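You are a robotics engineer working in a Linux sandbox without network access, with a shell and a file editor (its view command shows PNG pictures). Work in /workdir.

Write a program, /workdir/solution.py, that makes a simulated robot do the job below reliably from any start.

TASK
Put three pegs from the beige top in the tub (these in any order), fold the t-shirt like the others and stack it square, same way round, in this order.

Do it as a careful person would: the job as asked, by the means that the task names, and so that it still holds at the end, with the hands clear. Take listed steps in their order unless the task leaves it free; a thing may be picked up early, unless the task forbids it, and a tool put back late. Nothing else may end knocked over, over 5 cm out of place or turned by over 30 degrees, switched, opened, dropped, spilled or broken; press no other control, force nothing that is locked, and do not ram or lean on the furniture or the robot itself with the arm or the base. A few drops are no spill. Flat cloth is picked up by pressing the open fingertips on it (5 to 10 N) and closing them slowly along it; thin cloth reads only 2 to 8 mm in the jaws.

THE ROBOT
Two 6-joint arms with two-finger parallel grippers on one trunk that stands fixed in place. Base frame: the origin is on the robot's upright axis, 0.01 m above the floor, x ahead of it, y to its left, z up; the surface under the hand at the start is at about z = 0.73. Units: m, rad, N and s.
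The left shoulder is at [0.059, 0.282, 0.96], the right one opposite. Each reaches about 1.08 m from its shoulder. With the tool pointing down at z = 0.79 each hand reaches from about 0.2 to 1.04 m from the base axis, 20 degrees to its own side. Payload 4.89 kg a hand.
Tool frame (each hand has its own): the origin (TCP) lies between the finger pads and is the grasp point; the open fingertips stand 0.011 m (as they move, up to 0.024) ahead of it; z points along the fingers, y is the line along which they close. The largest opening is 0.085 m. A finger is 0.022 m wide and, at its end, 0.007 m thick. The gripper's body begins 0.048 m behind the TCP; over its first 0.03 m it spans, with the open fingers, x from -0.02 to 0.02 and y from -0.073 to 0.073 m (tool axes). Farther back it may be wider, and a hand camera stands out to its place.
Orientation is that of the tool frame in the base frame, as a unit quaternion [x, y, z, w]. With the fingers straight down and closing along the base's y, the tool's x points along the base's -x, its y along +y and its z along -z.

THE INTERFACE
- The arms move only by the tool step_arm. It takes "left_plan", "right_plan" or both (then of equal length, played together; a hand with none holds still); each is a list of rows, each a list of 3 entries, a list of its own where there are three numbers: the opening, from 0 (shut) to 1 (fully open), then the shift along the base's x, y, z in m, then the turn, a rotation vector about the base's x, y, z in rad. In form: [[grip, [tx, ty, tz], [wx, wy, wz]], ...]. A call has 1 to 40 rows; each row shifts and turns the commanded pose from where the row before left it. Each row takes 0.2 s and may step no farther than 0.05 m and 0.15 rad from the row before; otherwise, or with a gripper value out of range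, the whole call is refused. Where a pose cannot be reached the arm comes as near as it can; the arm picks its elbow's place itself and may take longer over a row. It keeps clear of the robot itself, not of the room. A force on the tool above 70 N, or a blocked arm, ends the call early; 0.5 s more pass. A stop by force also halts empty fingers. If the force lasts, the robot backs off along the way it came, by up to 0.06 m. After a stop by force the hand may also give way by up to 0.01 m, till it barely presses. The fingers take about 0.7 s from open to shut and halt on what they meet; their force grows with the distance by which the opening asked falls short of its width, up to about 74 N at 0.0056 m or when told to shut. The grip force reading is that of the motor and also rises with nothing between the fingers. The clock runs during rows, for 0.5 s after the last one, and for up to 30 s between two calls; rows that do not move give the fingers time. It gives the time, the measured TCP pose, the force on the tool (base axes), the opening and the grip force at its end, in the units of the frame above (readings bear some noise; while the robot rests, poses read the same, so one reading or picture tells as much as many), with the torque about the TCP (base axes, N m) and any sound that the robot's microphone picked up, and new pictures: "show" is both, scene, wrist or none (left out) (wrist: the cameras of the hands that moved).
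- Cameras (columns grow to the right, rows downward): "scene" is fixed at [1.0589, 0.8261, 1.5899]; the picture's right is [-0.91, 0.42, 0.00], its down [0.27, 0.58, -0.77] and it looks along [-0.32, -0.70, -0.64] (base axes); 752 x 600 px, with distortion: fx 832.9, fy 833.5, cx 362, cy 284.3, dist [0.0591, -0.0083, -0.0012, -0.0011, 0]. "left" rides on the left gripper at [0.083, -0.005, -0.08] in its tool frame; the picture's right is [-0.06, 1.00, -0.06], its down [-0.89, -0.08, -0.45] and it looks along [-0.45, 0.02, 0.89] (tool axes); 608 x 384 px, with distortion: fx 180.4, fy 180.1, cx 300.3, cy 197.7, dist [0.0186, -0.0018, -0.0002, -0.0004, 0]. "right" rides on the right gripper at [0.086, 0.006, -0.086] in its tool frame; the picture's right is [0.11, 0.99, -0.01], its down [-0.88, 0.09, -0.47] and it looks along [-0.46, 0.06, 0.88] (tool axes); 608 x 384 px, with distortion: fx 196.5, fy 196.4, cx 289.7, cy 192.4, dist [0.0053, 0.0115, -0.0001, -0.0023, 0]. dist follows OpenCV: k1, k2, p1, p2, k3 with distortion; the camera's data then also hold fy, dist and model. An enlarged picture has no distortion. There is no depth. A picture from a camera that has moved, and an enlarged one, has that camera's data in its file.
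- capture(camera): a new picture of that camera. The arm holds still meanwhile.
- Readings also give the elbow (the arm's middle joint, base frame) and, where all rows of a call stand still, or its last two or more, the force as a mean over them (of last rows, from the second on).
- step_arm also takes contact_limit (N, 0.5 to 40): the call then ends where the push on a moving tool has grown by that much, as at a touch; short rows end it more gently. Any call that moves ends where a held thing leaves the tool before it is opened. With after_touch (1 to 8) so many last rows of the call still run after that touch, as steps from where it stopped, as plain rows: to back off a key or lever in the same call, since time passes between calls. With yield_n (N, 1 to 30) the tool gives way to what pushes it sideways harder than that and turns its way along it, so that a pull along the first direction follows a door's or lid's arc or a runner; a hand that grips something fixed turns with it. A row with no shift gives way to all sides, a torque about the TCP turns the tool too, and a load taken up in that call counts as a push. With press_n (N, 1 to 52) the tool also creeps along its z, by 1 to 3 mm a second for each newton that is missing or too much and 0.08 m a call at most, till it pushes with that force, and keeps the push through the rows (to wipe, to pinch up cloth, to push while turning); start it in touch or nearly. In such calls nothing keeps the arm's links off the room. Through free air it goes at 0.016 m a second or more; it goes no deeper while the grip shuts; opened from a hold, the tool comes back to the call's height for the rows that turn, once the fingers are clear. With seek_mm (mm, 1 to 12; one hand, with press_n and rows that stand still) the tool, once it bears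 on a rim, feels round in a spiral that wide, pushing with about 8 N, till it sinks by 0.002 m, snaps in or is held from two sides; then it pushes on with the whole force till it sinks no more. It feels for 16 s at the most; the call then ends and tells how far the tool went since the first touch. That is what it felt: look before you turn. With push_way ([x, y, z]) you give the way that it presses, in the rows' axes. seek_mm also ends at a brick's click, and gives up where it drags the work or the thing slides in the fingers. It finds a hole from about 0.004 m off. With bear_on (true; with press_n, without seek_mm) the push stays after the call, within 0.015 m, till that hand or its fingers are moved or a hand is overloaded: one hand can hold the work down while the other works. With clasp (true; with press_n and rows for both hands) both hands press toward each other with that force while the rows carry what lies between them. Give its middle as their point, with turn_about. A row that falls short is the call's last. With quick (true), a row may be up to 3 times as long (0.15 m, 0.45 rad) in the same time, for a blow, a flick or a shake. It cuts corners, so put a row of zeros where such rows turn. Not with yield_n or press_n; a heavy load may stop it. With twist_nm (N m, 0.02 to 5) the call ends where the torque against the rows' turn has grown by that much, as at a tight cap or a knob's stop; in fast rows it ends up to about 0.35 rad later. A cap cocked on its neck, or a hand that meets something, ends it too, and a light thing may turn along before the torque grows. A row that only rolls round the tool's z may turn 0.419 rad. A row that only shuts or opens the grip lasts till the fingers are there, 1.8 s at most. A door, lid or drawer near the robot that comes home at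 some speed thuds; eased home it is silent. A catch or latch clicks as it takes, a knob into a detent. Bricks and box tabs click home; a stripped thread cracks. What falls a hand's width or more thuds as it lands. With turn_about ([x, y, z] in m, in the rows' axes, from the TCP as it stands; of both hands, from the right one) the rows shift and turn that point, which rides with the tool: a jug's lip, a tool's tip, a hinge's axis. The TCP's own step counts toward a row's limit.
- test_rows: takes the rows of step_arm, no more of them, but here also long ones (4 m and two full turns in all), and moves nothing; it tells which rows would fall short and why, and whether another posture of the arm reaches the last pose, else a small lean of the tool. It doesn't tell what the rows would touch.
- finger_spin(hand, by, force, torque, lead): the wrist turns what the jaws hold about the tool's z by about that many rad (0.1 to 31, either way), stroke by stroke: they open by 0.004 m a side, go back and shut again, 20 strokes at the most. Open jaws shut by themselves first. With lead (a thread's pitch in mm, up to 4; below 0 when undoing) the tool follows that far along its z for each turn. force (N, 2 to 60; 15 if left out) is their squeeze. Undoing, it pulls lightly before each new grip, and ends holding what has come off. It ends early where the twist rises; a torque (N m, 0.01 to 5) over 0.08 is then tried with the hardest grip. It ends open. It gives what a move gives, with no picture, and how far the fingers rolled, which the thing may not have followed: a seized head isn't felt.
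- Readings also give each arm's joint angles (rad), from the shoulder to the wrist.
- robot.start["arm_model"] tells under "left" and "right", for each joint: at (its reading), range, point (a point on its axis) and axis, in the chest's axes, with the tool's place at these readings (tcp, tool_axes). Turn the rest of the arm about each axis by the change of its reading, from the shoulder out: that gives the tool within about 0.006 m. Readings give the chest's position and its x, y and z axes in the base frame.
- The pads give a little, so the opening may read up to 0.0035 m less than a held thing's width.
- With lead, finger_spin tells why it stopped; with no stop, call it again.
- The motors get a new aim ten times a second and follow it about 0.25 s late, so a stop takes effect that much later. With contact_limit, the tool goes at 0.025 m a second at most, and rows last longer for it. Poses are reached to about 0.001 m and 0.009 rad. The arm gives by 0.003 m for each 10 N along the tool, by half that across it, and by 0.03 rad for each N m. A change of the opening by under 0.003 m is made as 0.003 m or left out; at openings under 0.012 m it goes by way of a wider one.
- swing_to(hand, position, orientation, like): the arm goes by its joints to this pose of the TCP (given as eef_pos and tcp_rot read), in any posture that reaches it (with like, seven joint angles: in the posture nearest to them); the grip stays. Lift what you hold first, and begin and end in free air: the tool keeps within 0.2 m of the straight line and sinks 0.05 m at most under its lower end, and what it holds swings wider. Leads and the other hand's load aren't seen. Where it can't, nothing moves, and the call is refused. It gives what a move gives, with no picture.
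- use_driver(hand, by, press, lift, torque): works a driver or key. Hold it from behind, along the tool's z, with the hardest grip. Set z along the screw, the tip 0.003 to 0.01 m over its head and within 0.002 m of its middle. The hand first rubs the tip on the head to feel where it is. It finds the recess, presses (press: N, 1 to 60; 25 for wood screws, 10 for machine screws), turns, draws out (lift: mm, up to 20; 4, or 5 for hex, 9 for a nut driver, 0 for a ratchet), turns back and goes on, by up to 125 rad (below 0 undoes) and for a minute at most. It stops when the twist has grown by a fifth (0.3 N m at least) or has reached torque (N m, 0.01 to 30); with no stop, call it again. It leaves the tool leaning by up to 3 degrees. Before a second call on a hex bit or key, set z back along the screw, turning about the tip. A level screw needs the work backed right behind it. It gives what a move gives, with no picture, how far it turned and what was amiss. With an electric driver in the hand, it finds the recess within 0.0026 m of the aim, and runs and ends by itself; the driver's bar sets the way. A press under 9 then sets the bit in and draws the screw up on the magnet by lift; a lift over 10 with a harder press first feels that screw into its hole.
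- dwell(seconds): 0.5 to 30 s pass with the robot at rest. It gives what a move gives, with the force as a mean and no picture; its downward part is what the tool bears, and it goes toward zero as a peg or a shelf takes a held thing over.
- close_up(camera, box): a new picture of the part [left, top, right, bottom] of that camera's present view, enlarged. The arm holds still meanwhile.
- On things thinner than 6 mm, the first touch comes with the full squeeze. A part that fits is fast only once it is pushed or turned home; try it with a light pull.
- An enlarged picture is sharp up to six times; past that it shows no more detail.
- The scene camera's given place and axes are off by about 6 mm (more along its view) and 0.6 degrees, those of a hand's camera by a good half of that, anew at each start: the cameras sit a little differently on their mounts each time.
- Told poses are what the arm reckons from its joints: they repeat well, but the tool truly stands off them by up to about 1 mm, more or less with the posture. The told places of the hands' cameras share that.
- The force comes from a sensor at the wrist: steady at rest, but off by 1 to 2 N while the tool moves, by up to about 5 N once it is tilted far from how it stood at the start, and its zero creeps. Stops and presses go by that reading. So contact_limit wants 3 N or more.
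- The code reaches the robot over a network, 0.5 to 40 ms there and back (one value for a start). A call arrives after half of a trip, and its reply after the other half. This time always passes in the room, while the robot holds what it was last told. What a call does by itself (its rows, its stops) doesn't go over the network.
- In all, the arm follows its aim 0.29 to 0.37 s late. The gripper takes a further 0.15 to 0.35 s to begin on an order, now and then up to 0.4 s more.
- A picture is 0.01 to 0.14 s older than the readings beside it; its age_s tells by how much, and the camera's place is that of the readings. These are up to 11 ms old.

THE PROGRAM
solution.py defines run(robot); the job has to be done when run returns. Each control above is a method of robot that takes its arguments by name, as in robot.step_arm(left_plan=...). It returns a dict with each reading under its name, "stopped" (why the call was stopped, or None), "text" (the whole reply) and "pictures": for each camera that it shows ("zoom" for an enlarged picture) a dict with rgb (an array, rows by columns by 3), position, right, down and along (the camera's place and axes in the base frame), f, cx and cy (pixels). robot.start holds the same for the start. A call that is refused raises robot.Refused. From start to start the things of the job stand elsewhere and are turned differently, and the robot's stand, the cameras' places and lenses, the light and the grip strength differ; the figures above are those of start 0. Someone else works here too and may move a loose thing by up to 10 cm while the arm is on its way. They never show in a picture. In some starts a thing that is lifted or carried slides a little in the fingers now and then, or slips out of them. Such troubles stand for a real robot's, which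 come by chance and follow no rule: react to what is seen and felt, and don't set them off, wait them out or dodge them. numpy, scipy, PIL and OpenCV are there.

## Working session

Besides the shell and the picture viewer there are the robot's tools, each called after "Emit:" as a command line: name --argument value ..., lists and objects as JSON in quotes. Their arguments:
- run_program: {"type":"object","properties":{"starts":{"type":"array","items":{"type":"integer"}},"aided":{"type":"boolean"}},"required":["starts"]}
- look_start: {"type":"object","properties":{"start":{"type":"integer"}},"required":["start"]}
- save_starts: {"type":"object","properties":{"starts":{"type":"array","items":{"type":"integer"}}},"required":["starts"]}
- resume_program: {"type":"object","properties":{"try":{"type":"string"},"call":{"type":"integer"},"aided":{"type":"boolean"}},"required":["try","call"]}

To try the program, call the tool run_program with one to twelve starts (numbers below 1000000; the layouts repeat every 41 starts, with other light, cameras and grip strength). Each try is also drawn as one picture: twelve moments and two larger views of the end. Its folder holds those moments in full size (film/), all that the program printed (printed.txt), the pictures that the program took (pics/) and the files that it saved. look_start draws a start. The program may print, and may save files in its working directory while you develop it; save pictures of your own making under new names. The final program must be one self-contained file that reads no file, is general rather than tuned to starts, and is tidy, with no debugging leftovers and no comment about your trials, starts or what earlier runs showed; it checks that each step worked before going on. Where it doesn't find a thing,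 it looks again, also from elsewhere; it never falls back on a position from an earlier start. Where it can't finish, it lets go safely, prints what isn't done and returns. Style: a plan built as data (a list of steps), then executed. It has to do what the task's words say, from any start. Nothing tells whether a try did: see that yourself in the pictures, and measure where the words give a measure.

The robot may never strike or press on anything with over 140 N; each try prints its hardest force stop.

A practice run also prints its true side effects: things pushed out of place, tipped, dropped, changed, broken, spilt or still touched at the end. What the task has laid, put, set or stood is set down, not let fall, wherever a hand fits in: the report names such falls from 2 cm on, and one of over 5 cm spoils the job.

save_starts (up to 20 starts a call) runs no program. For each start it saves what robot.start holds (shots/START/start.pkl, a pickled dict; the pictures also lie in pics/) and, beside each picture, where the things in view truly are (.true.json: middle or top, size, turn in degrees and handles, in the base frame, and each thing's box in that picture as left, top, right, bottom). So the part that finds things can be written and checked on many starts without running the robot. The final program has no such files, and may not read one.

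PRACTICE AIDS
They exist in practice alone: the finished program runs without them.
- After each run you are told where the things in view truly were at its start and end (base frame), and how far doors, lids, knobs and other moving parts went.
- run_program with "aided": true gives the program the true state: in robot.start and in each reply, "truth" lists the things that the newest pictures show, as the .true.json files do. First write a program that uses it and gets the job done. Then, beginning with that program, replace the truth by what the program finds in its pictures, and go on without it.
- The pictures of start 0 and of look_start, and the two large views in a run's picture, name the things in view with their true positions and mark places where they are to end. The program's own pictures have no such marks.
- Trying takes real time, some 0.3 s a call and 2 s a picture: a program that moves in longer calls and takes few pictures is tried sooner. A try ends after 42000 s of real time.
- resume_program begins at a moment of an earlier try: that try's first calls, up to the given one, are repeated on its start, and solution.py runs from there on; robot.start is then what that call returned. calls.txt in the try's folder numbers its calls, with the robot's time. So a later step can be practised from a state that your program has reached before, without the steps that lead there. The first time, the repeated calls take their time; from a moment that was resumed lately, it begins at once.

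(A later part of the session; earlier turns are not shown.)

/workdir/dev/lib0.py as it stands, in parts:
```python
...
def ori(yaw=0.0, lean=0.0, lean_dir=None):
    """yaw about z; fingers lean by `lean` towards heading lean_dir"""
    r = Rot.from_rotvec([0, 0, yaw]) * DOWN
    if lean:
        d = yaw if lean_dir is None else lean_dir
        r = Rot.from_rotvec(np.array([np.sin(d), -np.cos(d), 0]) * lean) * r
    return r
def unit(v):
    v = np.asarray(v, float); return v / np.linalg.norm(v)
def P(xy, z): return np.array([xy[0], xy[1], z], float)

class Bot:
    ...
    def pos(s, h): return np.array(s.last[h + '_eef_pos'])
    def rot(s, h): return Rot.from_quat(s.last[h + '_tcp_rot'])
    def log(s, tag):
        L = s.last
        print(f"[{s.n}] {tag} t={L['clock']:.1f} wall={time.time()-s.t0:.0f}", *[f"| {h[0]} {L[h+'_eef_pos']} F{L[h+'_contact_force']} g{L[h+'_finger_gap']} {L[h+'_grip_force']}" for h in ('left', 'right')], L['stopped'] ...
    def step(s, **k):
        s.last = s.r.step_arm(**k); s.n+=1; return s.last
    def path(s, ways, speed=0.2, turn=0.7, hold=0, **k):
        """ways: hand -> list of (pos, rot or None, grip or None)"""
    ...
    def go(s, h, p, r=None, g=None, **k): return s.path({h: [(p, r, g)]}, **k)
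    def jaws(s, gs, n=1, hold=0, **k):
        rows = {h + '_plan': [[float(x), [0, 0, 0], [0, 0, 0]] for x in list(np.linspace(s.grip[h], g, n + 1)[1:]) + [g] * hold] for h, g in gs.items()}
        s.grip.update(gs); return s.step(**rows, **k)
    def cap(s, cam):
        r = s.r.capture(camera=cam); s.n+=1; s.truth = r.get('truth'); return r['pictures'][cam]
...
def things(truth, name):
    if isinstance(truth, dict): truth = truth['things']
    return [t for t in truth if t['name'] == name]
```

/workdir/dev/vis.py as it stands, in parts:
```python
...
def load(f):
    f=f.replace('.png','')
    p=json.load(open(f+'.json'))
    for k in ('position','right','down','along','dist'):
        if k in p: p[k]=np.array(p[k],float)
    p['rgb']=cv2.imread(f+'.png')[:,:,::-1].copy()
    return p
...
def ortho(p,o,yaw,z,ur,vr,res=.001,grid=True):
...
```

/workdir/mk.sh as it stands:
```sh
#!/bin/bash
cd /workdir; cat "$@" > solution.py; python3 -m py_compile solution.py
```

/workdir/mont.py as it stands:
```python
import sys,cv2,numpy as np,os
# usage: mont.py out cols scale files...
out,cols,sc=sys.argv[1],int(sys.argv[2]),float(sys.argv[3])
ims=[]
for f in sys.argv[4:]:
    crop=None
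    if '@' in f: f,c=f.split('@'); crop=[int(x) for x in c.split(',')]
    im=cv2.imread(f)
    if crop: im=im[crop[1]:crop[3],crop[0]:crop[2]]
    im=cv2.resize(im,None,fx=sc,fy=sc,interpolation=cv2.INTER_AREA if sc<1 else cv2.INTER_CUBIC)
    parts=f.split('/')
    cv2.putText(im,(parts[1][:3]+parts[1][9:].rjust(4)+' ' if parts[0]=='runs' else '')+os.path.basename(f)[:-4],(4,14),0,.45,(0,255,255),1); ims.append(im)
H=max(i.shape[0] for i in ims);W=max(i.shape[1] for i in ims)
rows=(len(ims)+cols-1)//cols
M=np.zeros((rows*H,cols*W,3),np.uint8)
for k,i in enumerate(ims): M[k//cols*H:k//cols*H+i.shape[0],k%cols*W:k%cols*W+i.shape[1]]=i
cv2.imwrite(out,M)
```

View /workdir/pics/m0.png

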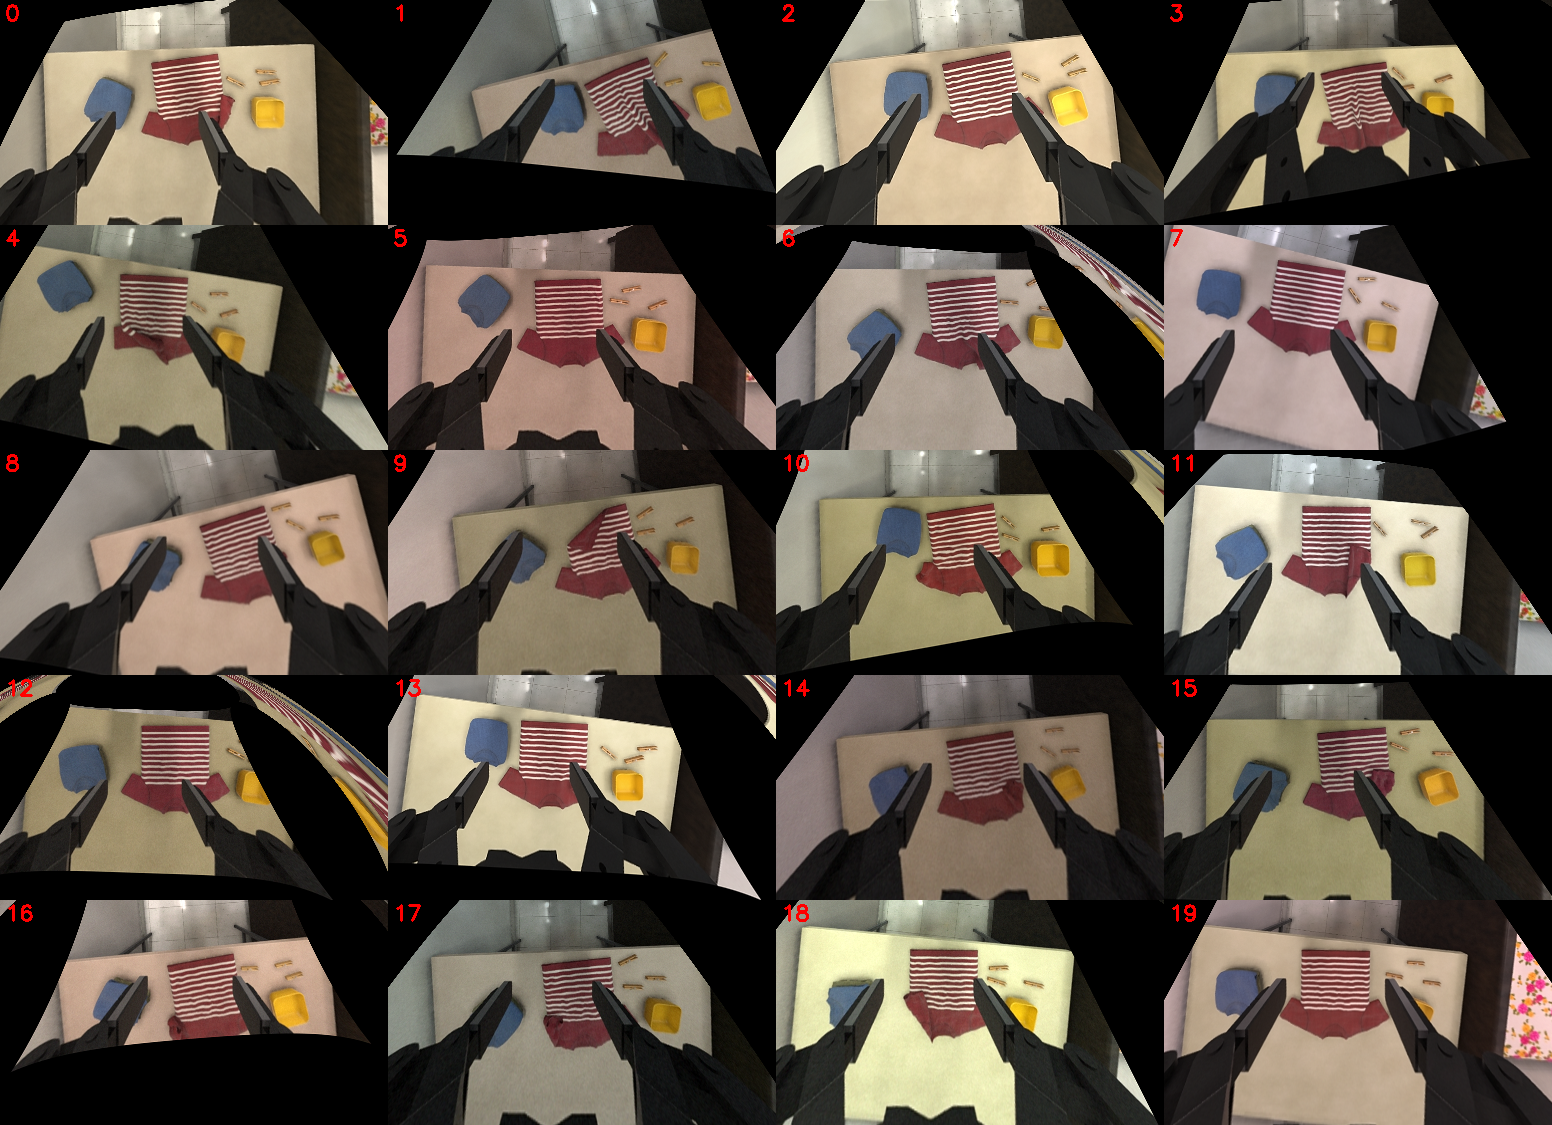

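```bash
cd /workdir; cat >> dev/lib0.py <<'E'

SIDE = {'left': 1, 'right': -1}
def stretch(h, p, r):
    z = r.as_matrix()[:, 2]
    w = np.asarray(p) - .242 * z - [0.06, SIDE[h] * .42, .96]
    d = np.hypot(w[0], w[1]); pan = np.arctan2(w[1], w[0]) + SIDE[h] * np.arcsin(.133 / d)
    f = np.array([np.cos(pan), np.sin(pan), 0]); n = np.array([-f[1], f[0], 0])
    a = unit(np.cross(z, n)); q = w - .1 * a
    return np.hypot(q @ f, q[2])
TIP = .023
def tip_pose(h, tip, yaw, lean=0.0, lim=.80, maxlean=1.1):
    """TCP pose that puts the middle of the fingertips' end at tip, leaning as far as reach needs"""
    for a in np.arange(lean, maxlean + 1e-6, .02):
        r = ori(yaw, a); p = np.asarray(tip) - TIP * r.as_matrix()[:, 2] + [0, 0, .011 * abs(np.sin(a))]
        if stretch(h, p, r) <= lim: break
    else: print('out of reach', h, tip, stretch(h, p, r))
    return p, r
E
python3 -c "
import sys,pickle;sys.path.insert(0,'dev')
from vis import *
from lib0 import *
print(stretch('left',[0.779, 0.0217, 1.1248],ori(.19)),stretch('right',[0.8202, -0.1705, 1.1425],ori(.19)),stretch('left',[0.9743, 0.0592, 0.7708],ori(.19,.7)))
for z in (.745,.85,1.0,1.12):
  for a in (0,.3,.5,.7,.9,1.1):
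    r=ori(0,a)
    xs=[x for x in np.arange(.5,1.3,.002) if stretch('right',np.array([x,-.29,z])-TIP*r.as_matrix()[:,2],r)<.805]
    print(z,a,round(np.hypot(xs[-1]-.06,.13),3),end=' | ')
  print()
ims=[]
for i in [2,43,84,125]:
    s=pickle.load(open(f'shots/{i}/start.pkl','rb'))
    ims.append(ortho(s['pictures']['left'],(0,0),0,.86,(.2,1.1),(.2,.7),.002))
ims.append(ortho(s['pictures']['right'],(0,0),0,.74,(.2,1.1),(-.7,.5),.002))
cv2.imwrite('pics/m0.png',np.hstack(ims))
"
```

```text
0.8192540657452306 0.8092419916159068 0.7670938112858882
0.745 0 0.911 | 0.745 0.3 0.987 | 0.745 0.5 1.026 | 0.745 0.7 1.056 | 0.745 0.9 1.072 | 0.745 1.1 1.072 | 
0.85 0 0.899 | 0.85 0.3 0.979 | 0.85 0.5 1.024 | 0.85 0.7 1.06 | 0.85 0.9 1.082 | 0.85 1.1 1.09 | 
1.0 0 0.854 | 1.0 0.3 0.943 | 1.0 0.5 0.997 | 1.0 0.7 1.04 | 1.0 0.9 1.072 | 1.0 1.1 1.09 | 
1.12 0 0.795 | 1.12 0.3 0.892 | 1.12 0.5 0.951 | 1.12 0.7 1.002 | 1.12 0.9 1.044 | 1.12 1.1 1.07 | 
```

View /workdir/pics/m0.png

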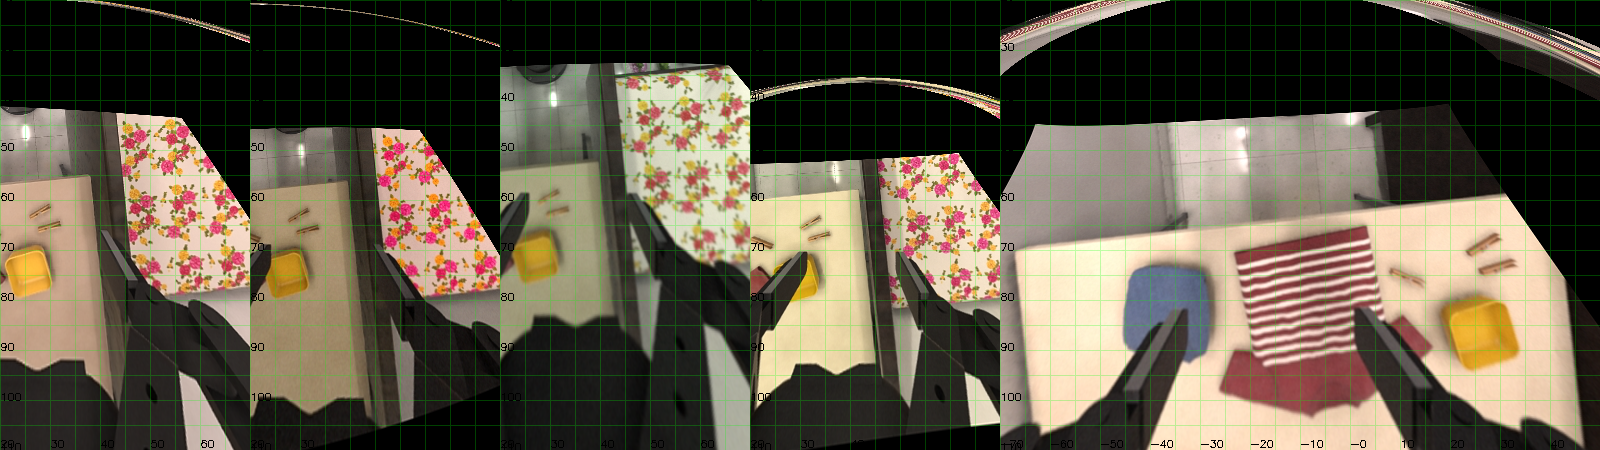

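```bash
cd /workdir; cat > dev/common.py <<'E'
def wrap(a, period=np.pi): return (a + period / 2) % period - period / 2
def pegs_aided(b):
    T = b.r.start['truth']; tub = things(T, 'shirt tub')[0]; ty = wrap(np.radians(tub['yaw']), np.pi/2) - np.pi/2
    for i, pg in enumerate(things(T, 'peg')):
        z0 = pg['foot_top_z'][0]; y = np.radians(pg['yaw']); c = pg['centre']
        b.path({'left': [(P(c, z0+.1), ori(y), .3), (P(c, z0+.026),)]}, speed=.24)
        b.jaws({'left': .1})
        t = np.array(tub['top'][:2]) + (i-1)*.022*np.array([-np.sin(ty), np.cos(ty)])
        b.path({'left': [(P(c, z0+.1),), (P(t, z0+.1), ori(ty)), (P(t, z0+.033),)]}, speed=.24)
        b.jaws({'left': .22}); b.go('left', P(t, z0+.13)); b.log('peg')
def pinch(b, pts, z0, gap=.03, drift=None, force=6, show=None):
    """pts: hand -> (xy, yaw, lean)"""
    poses = {h: tip_pose(h, P(xy, z0+.010), yaw, lean, lim=.79) for h, (xy, yaw, lean) in pts.items()}
    b.path({h: [(p+[0, 0, .06], r, gap/.085), (p,)] for h, (p, r) in poses.items()}, speed=.24)
    n = int(gap/.005); rows = {}
    for h in pts:
        d = P(drift[h], 0)/n if drift else np.array([.0002, 0, 0])
        rows[h+'_plan'] = [[gap/.085, [0, 0, 0], [0, 0, 0]]]*5 + [[float(g), d.tolist(), [0, 0, 0]] for g in np.linspace(gap/.085, 0, n+1)[1:]] + [[0, [0, 0, 0], [0, 0, 0]]]*2
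        b.grip[h] = 0
    b.step(**rows, press_n=force, push_way=[0, 0, -1], **({'show': show} if show else {})); b.log('pinch')
def release(b, hs, gap=.025, up=.08):
    b.jaws({h: gap/.085 for h in hs})
    b.path({h: [(b.pos(h) - b.rot(h).as_matrix()[:, 2]*up,)] for h in hs}); b.log('released')
def look(b, F, yaw, z0):
    b.path({'left': [(P(F(.0, .35), z0+.3), ori(yaw), 1)], 'right': [(P(F(.1, 0), z0+.33), ori(yaw, -.15), 1)]}, speed=.24)
    b.cap('scene'); b.cap('right')
    t = things(b.truth, 'striped t-shirt')[0]; print(t); return np.array(t['own_corners'])[:, :2], np.array(t['neck'])[:2]
def arc(b, moves, z0, height, end=.015, n=8, speed=.12):
    """moves: hand -> (from, to, yaw, lean)"""
    ways = {}
    for h, (a, c, yaw, lean) in moves.items():
        H = height[h]
        ways[h] = [tip_pose(h, P(a+(c-a)*(1-np.cos(t))/2, z0+.003+(end-.003)*t/np.pi+H*np.sin(t)), yaw, lean) for t in np.linspace(0, np.pi, n+1)[1:]]
    b.path(ways, speed=speed, show='scene'); b.log('arc')
E
cat > dev/e2.py <<'E'
def run(robot):
    b = Bot(robot)
    V = {659.7: 'A', 816.5: 'B', 707.4: 'C', 752.4: 'D'}[robot.start['pictures']['scene']['f']]
    sh = things(robot.start['truth'], 'striped t-shirt')[0]
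    c = np.array(sh['own_corners'])[:, :2]; z0 = things(robot.start['truth'], 'peg')[0]['foot_top_z'][0]
    v = unit(c[0]-c[1]); u = np.array([v[1], -v[0]]); o = (c[0]+c[1])/2; yaw = np.arctan2(u[1], u[0])
    pegs_aided(b)
    ty = np.radians(6.7); U = np.array([np.cos(ty), np.sin(ty)]); W = np.array([-U[1], U[0]])
    E = np.array([.645, -.15]) + W*.10
    F = lambda a, c: E + a*U + c*W
    HS = ('left', 'right')
    if V == 'D':
        half = .115; yw = {'left': -np.pi/2, 'right': np.pi/2}
        pinch(b, {h: (o+SIDE[h]*v*half+u*.018, yaw+yw[h], 0) for h in HS}, z0, gap=.03, show='both')
    else:
        half = .095
        pinch(b, {h: (o+SIDE[h]*v*.11+u*.014, yaw, .3) for h in HS}, z0, drift={h: -SIDE[h]*v*.015 for h in HS}, show='both')
    def pose(h, a, z, lean=0):
        if V != 'D': return tip_pose(h, P(F(a, SIDE[h]*half), z0+z), ty, lean)
        p, r = tip_pose(h, P(F(a, SIDE[h]*half), z0+z), ty, lean)
        return p, r*Rot.from_rotvec([0, 0, -yw[h]])
    def both(pts, **k):
        b.path({h: [pose(h, *p) for p in pts] for h in HS}, show='scene', **k); b.log('both')
    if V in 'AD':
        both([(.1, .15, .3), (.1, .3, .3), (.0, .38, .3)], speed=.2)
        both([(.01, .35, .3), (.10, .27, .3), (.2, .17, .3)], speed=.15)
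        both([(.3, .08, .3), (.37, .02, .3)], speed=.15)
    if V == 'B':
        both([(.1, .15, .3), (.1, .3, .3), (-.05, .38, .3), (-.06, .2, 0)], speed=.2)
        both([(.05, .18, 0), (.18, .12, 0)], speed=.15)
        both([(.34, .02, .3)], speed=.15)
    if V == 'C':
        both([(.1, .15, .3), (.12, .3, .4), (.1, .40, .5)], speed=.2)
        both([(-.04, .38, .3), (.1, .24, .3), (.25, .1, .3), (.35, .03, .3)], speed=.45, turn=1.5, quick=True)
    release(b, HS)
    c, neck = look(b, F, ty, z0)
    o = (c[0]+c[1])/2; u = unit(o-neck); v = np.array([-u[1], u[0]]); yaw = np.arctan2(u[1], u[0])
    for s, hem, tip in ((1, c[0], c[3]), (-1, c[1], c[2])):
        def mirror(p): return p - s*v*(2*(s*(p-o)@v-.082))
        ph = hem - u*.02 - s*v*.018
        ps = tip + u*.035 - s*v*.04
        dist = lambda p: s*(p-o)@v-.078
        if V in 'AD':
            pinch(b, {'left': (ph, yaw, 0), 'right': (ps, yaw, 0)}, z0, show='both')
            arc(b, {'left': (ph, mirror(ph), yaw, 0), 'right': (ps, mirror(ps), yaw, 0)}, z0, {'left': .04, 'right': .75*dist(ps)})
            release(b, HS)
        else:
            pinch(b, {'right': (ps, yaw, 0)}, z0, show='wrist')
            arc(b, {'right': (ps, mirror(ps), yaw, 0)}, z0, {'right': .75*dist(ps)})
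            release(b, ['right'])
        look(b, F, ty, z0)
E
./mk.sh dev/lib0.py dev/common.py dev/e2.py
```

```text
(no output)
```

Emit:
run_program --starts '[2,43,84,125]' --aided true

```text
start 2: the program ran to its end; ended at 76 s after 41 calls; force stops 2, the hardest at 86 N; side effects: none; picture: runs/004_start2/film.png
truly, at the start (base frame, m): peg middle [0.736, 0.295, 0.745], turned -74.0 degrees; shirt tub top [0.849, 0.237, 0.744], turned -73.0 degrees; peg middle [0.755, 0.113, 0.745], turned -112.0 degrees; peg middle [0.692, 0.267, 0.745], turned -59.0 degrees; striped t-shirt middle [0.856, -0.065, 0.742], its own corners (two of the hem, then the upper outer ends) [[0.652, 0.033, 0.742], [0.703, -0.231, 0.745], [0.982, -0.253, 0.743], [0.902, 0.157, 0.743]], the middle of its top edge [1.014, -0.034, 0.742], 100% lying open; folded blue t-shirt middle [0.807, -0.353, 0.769]; tub middle [0.849, 0.237, 0.756], turned -73.0 degrees; folded green t-shirt middle [0.813, -0.359, 0.75]
truly, at the end (base frame, m): peg middle [0.826, 0.23, 0.749], turned -72.0 degrees; shirt tub top [0.849, 0.237, 0.744], turned -73.0 degrees; peg middle [0.848, 0.237, 0.749], turned -73.0 degrees; peg middle [0.87, 0.243, 0.749], turned -73.0 degrees; striped t-shirt middle [0.881, -0.027, 0.747], its own corners (two of the hem, then the upper outer ends) [[0.97, 0.112, 0.744], [0.994, -0.124, 0.753], [0.849, -0.194, 0.741], [0.769, 0.13, 0.752]], the middle of its top edge [0.728, -0.052, 0.75], 77% lying open; tub middle [0.849, 0.237, 0.756], turned -73.0 degrees; folded blue t-shirt middle [0.807, -0.353, 0.769]
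.774, 'own_corners': [[0.97, 0.111, 0.744], [0.99, -0.12, 0.755], [0.842, -0.189, 0.741], [0.77, 0.13, 0.757]], 'lies_open': 0.77, 'neck': [0.723, -0.048, 0.755]}
[27] pinch t=54.0 wall=140 | l [0.8459, 0.1493, 0.8314] F[0.2, 0.3, -0.5] g0.0 68.6 | r [0.7906, 0.0604, 0.8406] F[0.1, 0.0, 0.5] g0.0 68.6 
[28] arc t=55.8 wall=142 | l [0.8458, 0.1493, 0.8314] F[0.0, 0.2, -0.2] g0.0 68.3 | r [0.7906, 0.0604, 0.8418] F[-0.2, -0.1, 0.8] g0.0 69.1 
[30] released t=58.0 wall=143 | l [0.8357, 0.1473, 0.8938] F[-0.8, 0.5, 10.9] g0.0248 0.0 | r [0.7897, 0.0599, 0.9171] F[0.6, -0.8, -11.2] g0.0245 0.1 
{'name': 'striped t-shirt', 'centre': [0.876, -0.025, 0.748], 'corners': [[1.003, 0.107, 0.748], [0.773, 0.14, 0.758], [0.834, -0.209, 0.753], [1.025, -0.126, 0.755]], 'top_z': 0.774, 'own_corners': [[0.97, 0.111, 0.744], [0.99, -0.12, 0.755], [0.842, -0.189, 0.741], [0.77, 0.13, 0.757]], 'lies_open': 0.77, 'neck': [0.723, -0.048, 0.755]}
out of reach left [ 0.96727651 -0.10559017  0.75      ] 0.8300194790094684
[35] pinch t=69.1 wall=153 | l [0.9016, -0.0412, 0.7771] F[0.8, 2.2, -2.6] g0.0 69.2 | r [0.8654, -0.1574, 0.8051] F[-0.1, 0.3, 0.7] g0.0 68.3 
out of reach left [ 0.96707899 -0.10442317  0.75980734] 0.827292502491288
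out of reach left [ 0.96651647 -0.10109981  0.77428427] 0.8222882375251478
out of reach left [ 0.96567461 -0.09612607  0.78445518] 0.8169731938368789
out of reach left [ 0.96468157 -0.09025913  0.789     ] 0.8119640259480946
out of reach left [ 0.96368853 -0.08439219  0.78745518] 0.807915200275659
out of reach left [ 0.96284667 -0.07941845  0.78028427] 0.8054496384055089
out of reach left [ 0.96208663 -0.07492809  0.755     ] 0.806783585511093
[36] arc t=70.4 wall=159 | l [0.9333, -0.0785, 0.776] F[-6.2, 32.2, -11.8] g0.0 68.4 | r [0.874, -0.1574, 0.7983] F[8.4, -29.2, 18.2] g0.0 68.8 
[38] released t=72.9 wall=175 | l [0.9158, -0.0642, 0.796] F[1.3, 4.9, -3.9] g0.0248 0.0 | r [0.8578, -0.161, 0.8252] F[1.8, -2.0, -0.8] g0.0248 0.1 stopped in row 2 (right hand): the force on the tool passed its limit at 76 N (the readings are from after the stop) (hand on the other arm); the commanded pose is now the measured one
{'name': 'striped t-shirt', 'centre': [0.881, -0.027, 0.747], 'corners': [[1.004, 0.108, 0.75], [0.771, 0.14, 0.751], [0.841, -0.213, 0.745], [1.029, -0.129, 0.754]], 'top_z': 0.774, 'own_corners': [[0.97, 0.112, 0.744], [0.994, -0.124, 0.753], [0.849, -0.194, 0.741], [0.769, 0.13, 0.752]], 'lies_open': 0.77, 'neck': [0.728, -0.052, 0.75]}

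start 43: the program ran to its end; ended at 83 s after 41 calls; force stops 0; side effects: none; picture: runs/004_start43/film.png
truly, at the start (base frame, m): peg middle [0.736, 0.295, 0.745], turned -74.0 degrees; shirt tub top [0.849, 0.237, 0.744], turned -73.0 degrees; peg middle [0.755, 0.113, 0.745], turned -112.0 degrees; peg middle [0.692, 0.267, 0.745], turned -59.0 degrees; striped t-shirt middle [0.856, -0.065, 0.742], its own corners (two of the hem, then the upper outer ends) [[0.652, 0.033, 0.742], [0.703, -0.231, 0.745], [0.982, -0.253, 0.743], [0.902, 0.157, 0.743]], the middle of its top edge [1.014, -0.034, 0.742], 100% lying open; tub middle [0.849, 0.237, 0.756], turned -73.0 degrees
truly, at the end (base frame, m): peg middle [0.828, 0.23, 0.749], turned -73.0 degrees; shirt tub top [0.849, 0.237, 0.744], turned -73.0 degrees; peg middle [0.848, 0.237, 0.749], turned -73.0 degrees; peg middle [0.871, 0.242, 0.749], turned -73.0 degrees; striped t-shirt middle [0.846, -0.041, 0.75], its own corners (two of the hem, then the upper outer ends) [[0.988, 0.017, 0.765], [1.023, -0.037, 0.75], [0.755, -0.012, 0.765], [0.77, -0.035, 0.751]], the middle of its top edge [0.691, -0.075, 0.742], 48% lying open; tub middle [0.849, 0.237, 0.756], turned -73.0 degrees; folded blue t-shirt middle [0.807, -0.353, 0.769]
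h t=35.9 wall=96 | l [0.5617, 0.0367, 0.9599] F[-0.1, 0.1, 0.1] g0.004 5.7 | r [0.584, -0.1519, 0.96] F[-0.7, 0.6, 0.0] g0.0036 15.6 
[19] both t=38.3 wall=118 | l [0.801, 0.0643, 0.883] F[-0.7, -0.5, 0.2] g0.004 6.6 | r [0.8236, -0.1242, 0.8835] F[-0.1, 0.5, 0.0] g0.0036 15.7 
[20] both t=40.5 wall=135 | l [0.9534, 0.0827, 0.7843] F[-0.1, -0.7, -0.1] g0.004 6.2 | r [0.9746, -0.1059, 0.7846] F[0.1, -0.2, -0.6] g0.0036 15.4 
[22] released t=43.7 wall=151 | l [0.9305, 0.0798, 0.8611] F[0.6, -0.8, -0.6] g0.0248 0.1 | r [0.9517, -0.1093, 0.8613] F[0.9, -0.6, -0.6] g0.0256 0.0 
{'name': 'striped t-shirt', 'centre': [0.847, -0.033, 0.744], 'corners': [[0.965, 0.119, 0.745], [0.73, 0.157, 0.744], [0.803, -0.253, 0.743], [1.005, -0.123, 0.751]], 'top_z': 0.78, 'own_corners': [[0.941, 0.104, 0.759], [0.975, -0.114, 0.767], [0.803, -0.253, 0.743], [0.73, 0.157, 0.744]], 'lies_open': 0.95, 'neck': [0.692, -0.061, 0.742]}
[27] pinch t=54.7 wall=194 | l [0.5925, 0.2971, 1.0393] F[-0.1, -0.2, -0.1] g0.0848 0.0 | r [0.7731, 0.1256, 0.766] F[-0.6, 0.0, 5.8] g0.0029 51.8 
[28] arc t=58.5 wall=268 | l [0.5926, 0.2971, 1.0392] F[-0.3, 0.3, 0.2] g0.0848 0.0 | r [0.8069, -0.0382, 0.7751] F[0.9, -0.1, 0.1] g0.0029 51.6 
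[30] released t=60.7 wall=288 | l [0.5927, 0.2971, 1.0391] F[-0.1, -0.4, -0.1] g0.0848 0.0 | r [0.8067, -0.0385, 0.8545] F[0.5, 0.1, -0.4] g0.0248 0.0 
{'name': 'striped t-shirt', 'centre': [0.851, -0.048, 0.747], 'corners': [[0.98, 0.072, 0.762], [0.669, -0.002, 0.742], [0.794, -0.241, 0.743], [1.036, -0.111, 0.76]], 'top_z': 0.791, 'own_corners': [[0.991, 0.025, 0.764], [1.033, -0.115, 0.768], [0.794, -0.241, 0.743], [0.771, -0.017, 0.759]], 'lies_open': 0.73, 'neck': [0.689, -0.046, 0.742]}
[35] pinch t=74.3 wall=360 | l [0.5923, 0.2971, 1.0402] F[0.1, -0.1, -0.3] g0.0848 0.0 | r [0.8303, -0.2059, 0.766] F[0.2, 0.0, 5.6] g0.0029 51.7 
[36] arc t=78.1 wall=393 | l [0.5923, 0.2971, 1.0402] F[-0.2, -0.1, 0.3] g0.0848 0.2 | r [0.7918, -0.0333, 0.7756] F[0.8, 0.1, 1.9] g0.0029 51.4 
[38] released t=80.3 wall=411 | l [0.5926, 0.297, 1.04] F[0.0, 0.5, -0.2] g0.0848 0.0 | r [0.7923, -0.0342, 0.854] F[0.4, 0.2, -0.4] g0.0248 0.0 
{'name': 'striped t-shirt', 'centre': [0.846, -0.041, 0.75], 'corners': [[0.972, 0.063, 0.761], [0.667, -0.033, 0.742], [0.71, -0.143, 0.745], [1.034, -0.06, 0.754]], 'top_z': 0.792, 'own_corners': [[0.988, 0.017, 0.765], [1.023, -0.037, 0.75], [0.755, -0.012, 0.765], [0.77, -0.035, 0.751]], 'lies_open': 0.48, 'neck': [0.691, -0.075, 0.742]}

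start 84: the program ran to its end; ended at 99 s after 40 calls; force stops 0; side effects: none; picture: runs/004_start84/film.png
truly, at the start (base frame, m): peg middle [0.736, 0.294, 0.745], turned -74.0 degrees; shirt tub top [0.849, 0.237, 0.744], turned -73.0 degrees; peg middle [0.755, 0.113, 0.745], turned -112.0 degrees; peg middle [0.692, 0.266, 0.745], turned -59.0 degrees; striped t-shirt middle [0.856, -0.065, 0.742], its own corners (two of the hem, then the upper outer ends) [[0.652, 0.033, 0.742], [0.703, -0.231, 0.745], [0.982, -0.253, 0.743], [0.902, 0.157, 0.743]], the middle of its top edge [1.014, -0.034, 0.742], 100% lying open; folded blue t-shirt middle [0.807, -0.353, 0.769]; folded green t-shirt middle [0.813, -0.359, 0.75]
truly, at the end (base frame, m): peg middle [0.827, 0.23, 0.749], turned -72.0 degrees; shirt tub top [0.849, 0.237, 0.744], turned -73.0 degrees; peg middle [0.848, 0.238, 0.749], turned -73.0 degrees; peg middle [0.87, 0.243, 0.749], turned -73.0 degrees; striped t-shirt middle [0.866, -0.051, 0.749], its own corners (two of the hem, then the upper outer ends) [[0.925, 0.061, 0.754], [0.964, -0.135, 0.758], [0.873, -0.173, 0.741], [0.787, -0.024, 0.754]], the middle of its top edge [0.71, -0.059, 0.742], 58% lying open; tub middle [0.849, 0.237, 0.756], turned -73.0 degrees; folded blue t-shirt middle [0.807, -0.353, 0.769]
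0.6678, -0.0046, 0.7684] F[-0.9, 0.3, 5.4] g0.0027 65.6 | r [0.703, -0.1913, 0.7681] F[-0.2, -2.6, 6.4] g0.0025 65.4 
[18] both t=34.8 wall=75 | l [0.71, 0.0541, 1.1626] F[-0.8, -1.6, -0.6] g0.0027 64.8 | r [0.7321, -0.1341, 1.1617] F[-0.9, -1.0, -1.1] g0.0025 65.7 
[19] both t=37.6 wall=98 | l [0.9635, 0.0836, 0.7944] F[-0.4, -0.8, -0.6] g0.0027 66.0 | r [0.9841, -0.1056, 0.7938] F[-0.3, -1.4, -0.5] g0.0025 66.1 
[21] released t=40.2 wall=116 | l [0.9398, 0.0801, 0.8707] F[-0.3, -1.1, -0.7] g0.0248 0.1 | r [0.9603, -0.1086, 0.8712] F[-0.6, -1.5, -0.6] g0.0253 0.1 
{'name': 'striped t-shirt', 'centre': [0.861, -0.026, 0.746], 'corners': [[0.756, 0.163, 0.745], [0.705, -0.107, 0.741], [1.008, -0.136, 0.745], [0.975, 0.116, 0.758]], 'top_z': 0.77, 'own_corners': [[0.946, 0.103, 0.751], [0.972, -0.127, 0.752], [0.871, -0.174, 0.742], [0.748, 0.155, 0.746]], 'lies_open': 0.81, 'neck': [0.706, -0.061, 0.744]}
[26] pinch t=68.5 wall=277 | l [0.5923, 0.2971, 1.04] F[-0.1, 0.1, -0.2] g0.0853 0.1 | r [0.79, 0.1225, 0.7664] F[-0.6, -1.7, 5.7] g0.0025 65.8 
[27] arc t=72.4 wall=306 | l [0.5925, 0.2971, 1.0399] F[-0.2, -0.2, -0.3] g0.0853 0.1 | r [0.8215, -0.0398, 0.7749] F[0.2, -0.8, 1.1] g0.0025 65.9 
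[29] released t=75.0 wall=322 | l [0.5925, 0.2971, 1.0398] F[0.3, -0.4, -0.5] g0.0853 0.1 | r [0.8215, -0.04, 0.8542] F[-0.1, -1.1, -0.3] g0.0255 0.1 
{'name': 'striped t-shirt', 'centre': [0.863, -0.043, 0.748], 'corners': [[0.945, 0.094, 0.761], [0.687, -0.007, 0.742], [0.776, -0.153, 0.749], [1.006, -0.131, 0.755]], 'top_z': 0.782, 'own_corners': [[0.92, 0.071, 0.754], [0.968, -0.124, 0.75], [0.867, -0.175, 0.743], [0.783, -0.015, 0.754]], 'lies_open': 0.61, 'neck': [0.707, -0.05, 0.742]}
[34] pinch t=91.7 wall=408 | l [0.5923, 0.2972, 1.04] F[0.2, -0.3, -0.7] g0.0853 0.0 | r [0.8987, -0.1271, 0.7664] F[-0.4, 0.0, 5.3] g0.0035 50.7 
[35] arc t=94.0 wall=432 | l [0.5924, 0.2971, 1.0399] F[0.1, -0.3, -0.5] g0.0853 0.0 | r [0.8908, -0.089, 0.7747] F[-0.3, -1.3, 1.7] g0.0035 49.8 
[37] released t=96.6 wall=445 | l [0.5925, 0.2971, 1.0398] F[0.1, -0.2, -0.3] g0.0853 0.0 | r [0.8905, -0.0898, 0.8542] F[-0.2, -0.5, -0.9] g0.0255 0.0 
{'name': 'striped t-shirt', 'centre': [0.866, -0.051, 0.749], 'corners': [[0.971, 0.07, 0.753], [0.702, 0.002, 0.743], [0.771, -0.153, 0.75], [0.999, -0.146, 0.747]], 'top_z': 0.782, 'own_corners': [[0.925, 0.061, 0.754], [0.964, -0.135, 0.758], [0.873, -0.173, 0.741], [0.787, -0.024, 0.754]], 'lies_open': 0.58, 'neck': [0.71, -0.059, 0.742]}

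start 125: the program ran to its end; ended at 87 s after 41 calls; force stops 0; side effects: none; picture: runs/004_start125/film.png
truly, at the start (base frame, m): peg middle [0.736, 0.294, 0.745], turned -74.0 degrees; shirt tub top [0.849, 0.237, 0.744], turned -73.0 degrees; peg middle [0.755, 0.113, 0.745], turned -112.0 degrees; peg middle [0.692, 0.266, 0.745], turned -59.0 degrees; striped t-shirt middle [0.856, -0.065, 0.742], its own corners (two of the hem, then the upper outer ends) [[0.652, 0.033, 0.742], [0.703, -0.231, 0.745], [0.982, -0.253, 0.743], [0.902, 0.157, 0.743]], the middle of its top edge [1.014, -0.034, 0.742], 100% lying open; tub middle [0.849, 0.237, 0.756], turned -73.0 degrees; folded blue t-shirt middle [0.807, -0.353, 0.769]; folded green t-shirt middle [0.813, -0.359, 0.75]
truly, at the end (base frame, m): peg middle [0.827, 0.23, 0.749], turned -73.0 degrees; shirt tub top [0.849, 0.237, 0.744], turned -73.0 degrees; peg middle [0.848, 0.238, 0.749], turned -73.0 degrees; peg middle [0.869, 0.244, 0.749], turned -73.0 degrees; striped t-shirt middle [0.87, -0.029, 0.744], its own corners (two of the hem, then the upper outer ends) [[0.989, 0.12, 0.757], [1.029, -0.135, 0.758], [0.809, -0.238, 0.746], [0.751, 0.122, 0.755]], the middle of its top edge [0.712, -0.048, 0.743], 93% lying open; tub middle [0.849, 0.237, 0.756], turned -73.0 degrees; folded blue t-shirt middle [0.807, -0.353, 0.769]
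 0.125, 0.75], [0.752, 0.133, 0.756], [0.817, -0.245, 0.744], [1.045, -0.139, 0.745]], 'top_z': 0.768, 'own_corners': [[0.989, 0.12, 0.757], [1.029, -0.135, 0.758], [0.809, -0.238, 0.746], [0.751, 0.122, 0.755]], 'lies_open': 0.93, 'neck': [0.712, -0.048, 0.743]}
[27] pinch t=64.4 wall=336 | l [0.8426, 0.164, 0.8495] F[0.7, 0.6, 0.2] g0.0 40.8 | r [0.7732, 0.0444, 0.8612] F[-0.3, 0.2, 0.4] g0.0 40.3 
[28] arc t=65.7 wall=338 | l [0.8804, 0.1441, 0.8294] F[0.1, 3.5, -0.9] g0.0 40.1 | r [0.7805, 0.058, 0.8324] F[-0.3, -2.6, 1.5] g0.0 40.2 
[30] released t=69.0 wall=340 | l [0.8796, 0.1435, 0.8327] F[0.9, 1.5, -0.4] g0.0249 0.0 | r [0.7811, 0.0594, 0.8722] F[-0.6, -0.1, 0.4] g0.0249 0.1 
{'name': 'striped t-shirt', 'centre': [0.87, -0.029, 0.744], 'corners': [[1.008, 0.125, 0.75], [0.752, 0.133, 0.756], [0.817, -0.245, 0.744], [1.045, -0.139, 0.745]], 'top_z': 0.768, 'own_corners': [[0.989, 0.12, 0.757], [1.029, -0.135, 0.758], [0.809, -0.238, 0.746], [0.751, 0.122, 0.755]], 'lies_open': 0.93, 'neck': [0.712, -0.048, 0.743]}
out of reach left [ 1.00675136 -0.11986732  0.75      ] 0.8653652144203345
[35] pinch t=80.3 wall=350 | l [0.9654, -0.0955, 0.7909] F[-5.9, 16.9, -0.6] g0.0 40.3 | r [0.8435, -0.2002, 0.7939] F[8.3, -15.0, 0.6] g0.0 40.7 
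out of reach left [ 1.00645276 -0.11767757  0.75980734] 0.86203125421946
out of reach left [ 1.00560241 -0.1114417   0.77428427] 0.8552036384516631
out of reach left [ 1.00432978 -0.10210905  0.78445518] 0.8471047004296679
out of reach left [ 1.0028286  -0.09110044  0.789     ] 0.8388121745965805
out of reach left [ 1.00132743 -0.08009183  0.78745518] 0.8315061256049026
out of reach left [ 1.00005479 -0.07075918  0.78028427] 0.8263059524065691
out of reach left [ 0.99920445 -0.06452331  0.76880734] 0.8240631598619166
out of reach left [ 0.99890585 -0.06233356  0.755     ] 0.8251620075218615
[36] arc t=81.2 wall=352 | l [0.9687, -0.0976, 0.7909] F[-11.7, 23.7, -0.7] g0.0 40.4 | r [0.8428, -0.198, 0.7931] F[14.9, -22.1, 0.7] g0.0 39.8 
[38] released t=83.9 wall=355 | l [0.8896, -0.0913, 0.8329] F[3.0, 4.6, -0.8] g0.0249 0.1 | r [0.8387, -0.1901, 0.8717] F[-0.8, -2.2, 0.1] g0.0249 0.1 
{'name': 'striped t-shirt', 'centre': [0.87, -0.029, 0.744], 'corners': [[1.008, 0.125, 0.75], [0.752, 0.133, 0.756], [0.817, -0.245, 0.744], [1.045, -0.139, 0.745]], 'top_z': 0.768, 'own_corners': [[0.989, 0.12, 0.757], [1.029, -0.135, 0.758], [0.809, -0.238, 0.746], [0.751, 0.122, 0.755]], 'lies_open': 0.93, 'neck': [0.712, -0.048, 0.743]}
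```

```bash
cd /workdir; ls runs; for r in runs/00[3-9]*; do tail -n 3 $r/printed.txt | cut -c1-60; done
```

```text
002_start2
004_start125
004_start2
004_start43
004_start84
[36] arc t=81.2 wall=352 | l [0.9687, -0.0976, 0.7909] F[-11
[38] released t=83.9 wall=355 | l [0.8896, -0.0913, 0.8329] 
{'name': 'striped t-shirt', 'centre': [0.87, -0.029, 0.744],
[36] arc t=70.4 wall=159 | l [0.9333, -0.0785, 0.776] F[-6.2
[38] released t=72.9 wall=175 | l [0.9158, -0.0642, 0.796] F
{'name': 'striped t-shirt', 'centre': [0.881, -0.027, 0.747]
[36] arc t=78.1 wall=393 | l [0.5923, 0.2971, 1.0402] F[-0.2
[38] released t=80.3 wall=411 | l [0.5926, 0.297, 1.04] F[0.
{'name': 'striped t-shirt', 'centre': [0.846, -0.041, 0.75],
[35] arc t=94.0 wall=432 | l [0.5924, 0.2971, 1.0399] F[0.1,
[37] released t=96.6 wall=445 | l [0.5925, 0.2971, 1.0398] F
{'name': 'striped t-shirt', 'centre': [0.866, -0.051, 0.749]
```

```bash
cd /workdir; ls runs/004_start43/pics | grep png | tr '\n' ' '; echo; ls runs/004_start2/pics | grep png | tr '\n' ' '; grep -h pinch runs/004_*/printed.txt | grep '\[17\]' | cut -c1-200; sed -n 15,18p runs/004_start2/calls.txt
python3 mont.py pics/m0.png 4 1.15 runs/004_start2/pics/025_right.png@100,0,500,300 runs/004_start43/pics/025_right.png@100,0,500,300 runs/004_start84/pics/024_right.png@100,0,500,300 runs/004_start125/pics/025_right.png@100,0,500,300 runs/004_start43/pics/033_right.png@100,0,500,300 runs/004_start43/pics/041_right.png@100,0,500,300 runs/004_start84/pics/032_right.png@100,0,500,300 runs/004_start84/pics/040_right.png@100,0,500,300
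```

```text
000_left.png 000_right.png 000_scene.png 021_left.png 021_right.png 021_scene.png 022_scene.png 023_scene.png 024_scene.png 029_scene.png 030_right.png 032_right.png 034_scene.png 038_scene.png 039_right.png 041_right.png 043_scene.png 047_scene.png 048_right.png 
000_left.png 000_right.png 000_scene.png 021_left.png 021_right.png 021_scene.png 022_scene.png 023_scene.png 024_scene.png 029_scene.png 030_right.png 032_left.png 032_right.png 032_scene.png 033_scene.png 037_scene.png 038_right.png 040_left.png 040_right.png 040_scene.png 041_scene.png 046_scene.png 047_right.png [17] pinch t=41.0 wall=144 | l [0.6749, 0.0163, 0.7668] F[-0.8, 0.7, 5.8] g0.0045 11.9 | r [0.7187, -0.2084, 0.7656] F[-1.9, -0.1, 7.5] g0.0033 50.6 
[17] pinch t=31.4 wall=44 | l [0.6684, -0.0045, 0.7679] F[-0.6, 2.0, 6.7] g0.0021 85.5 | r [0.7029, -0.1905, 0.7685] F[0.1, -1.2, 4.7] g0.0038 10.3 
[17] pinch t=31.4 wall=58 | l [0.667, -0.0051, 0.7679] F[-0.7, 1.1, 6.6] g0.004 6.5 | r [0.7025, -0.1905, 0.7678] F[0.6, -1.6, 6.0] g0.0036 15.6 
[17] pinch t=31.7 wall=46 | l [0.6678, -0.0046, 0.7684] F[-0.9, 0.3, 5.4] g0.0027 65.6 | r [0.703, -0.1913, 0.7681] F[-0.2, -2.6, 6.4] g0.0025 65.4 
15 24.9 s step_arm
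16 28.2 s step_arm
17 31.4 s step_arm
18 34.7 s step_arm[ WARN:0@0.009] global loadsave.cpp:275 findDecoder imread_('runs/004_start2/pics/025_right.png'): can't open/read file: check file path/integrity
Traceback (most recent call last):
  File "/workdir/mont.py", line 9, in <module>
    if crop: im=im[crop[1]:crop[3],crop[0]:crop[2]]
                ~~^^^^^^^^^^^^^^^^^^^^^^^^^^^^^^^^^
TypeError: 'NoneType' object is not subscriptable
```

```bash
cd /workdir; a=(); for s in 2 43 84 125; do a+=($(ls runs/004_start$s/pics/*_right.png | sed -n 3p)@100,0,500,300); done; for s in 43 84; do for k in 5 7; do a+=($(ls runs/004_start$s/pics/*_right.png | sed -n ${k}p)@100,0,500,300); done; done; python3 mont.py pics/m0.png 4 1.15 ${a[@]}
R=runs/004_start43/pics; python3 mont.py pics/m1.png 4 .6 $R/022_scene.png $R/023_scene.png $R/024_scene.png $R/047_scene.png runs/004_start2/pics/02{2,3,4}_scene.png  runs/004_start125/pics/02{2,3,4,5}_scene.png
```

```text
[ WARN:0@0.145] global loadsave.cpp:275 findDecoder imread_('runs/004_start125/pics/025_scene.png'): can't open/read file: check file path/integrity
Traceback (most recent call last):
  File "/workdir/mont.py", line 10, in <module>
    im=cv2.resize(im,None,fx=sc,fy=sc,interpolation=cv2.INTER_AREA if sc<1 else cv2.INTER_CUBIC)
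cv2.error: OpenCV(4.12.0) /io/opencv/modules/imgproc/src/resize.cpp:4208: error: (-215:Assertion failed) !ssize.empty() in function 'resize'
```

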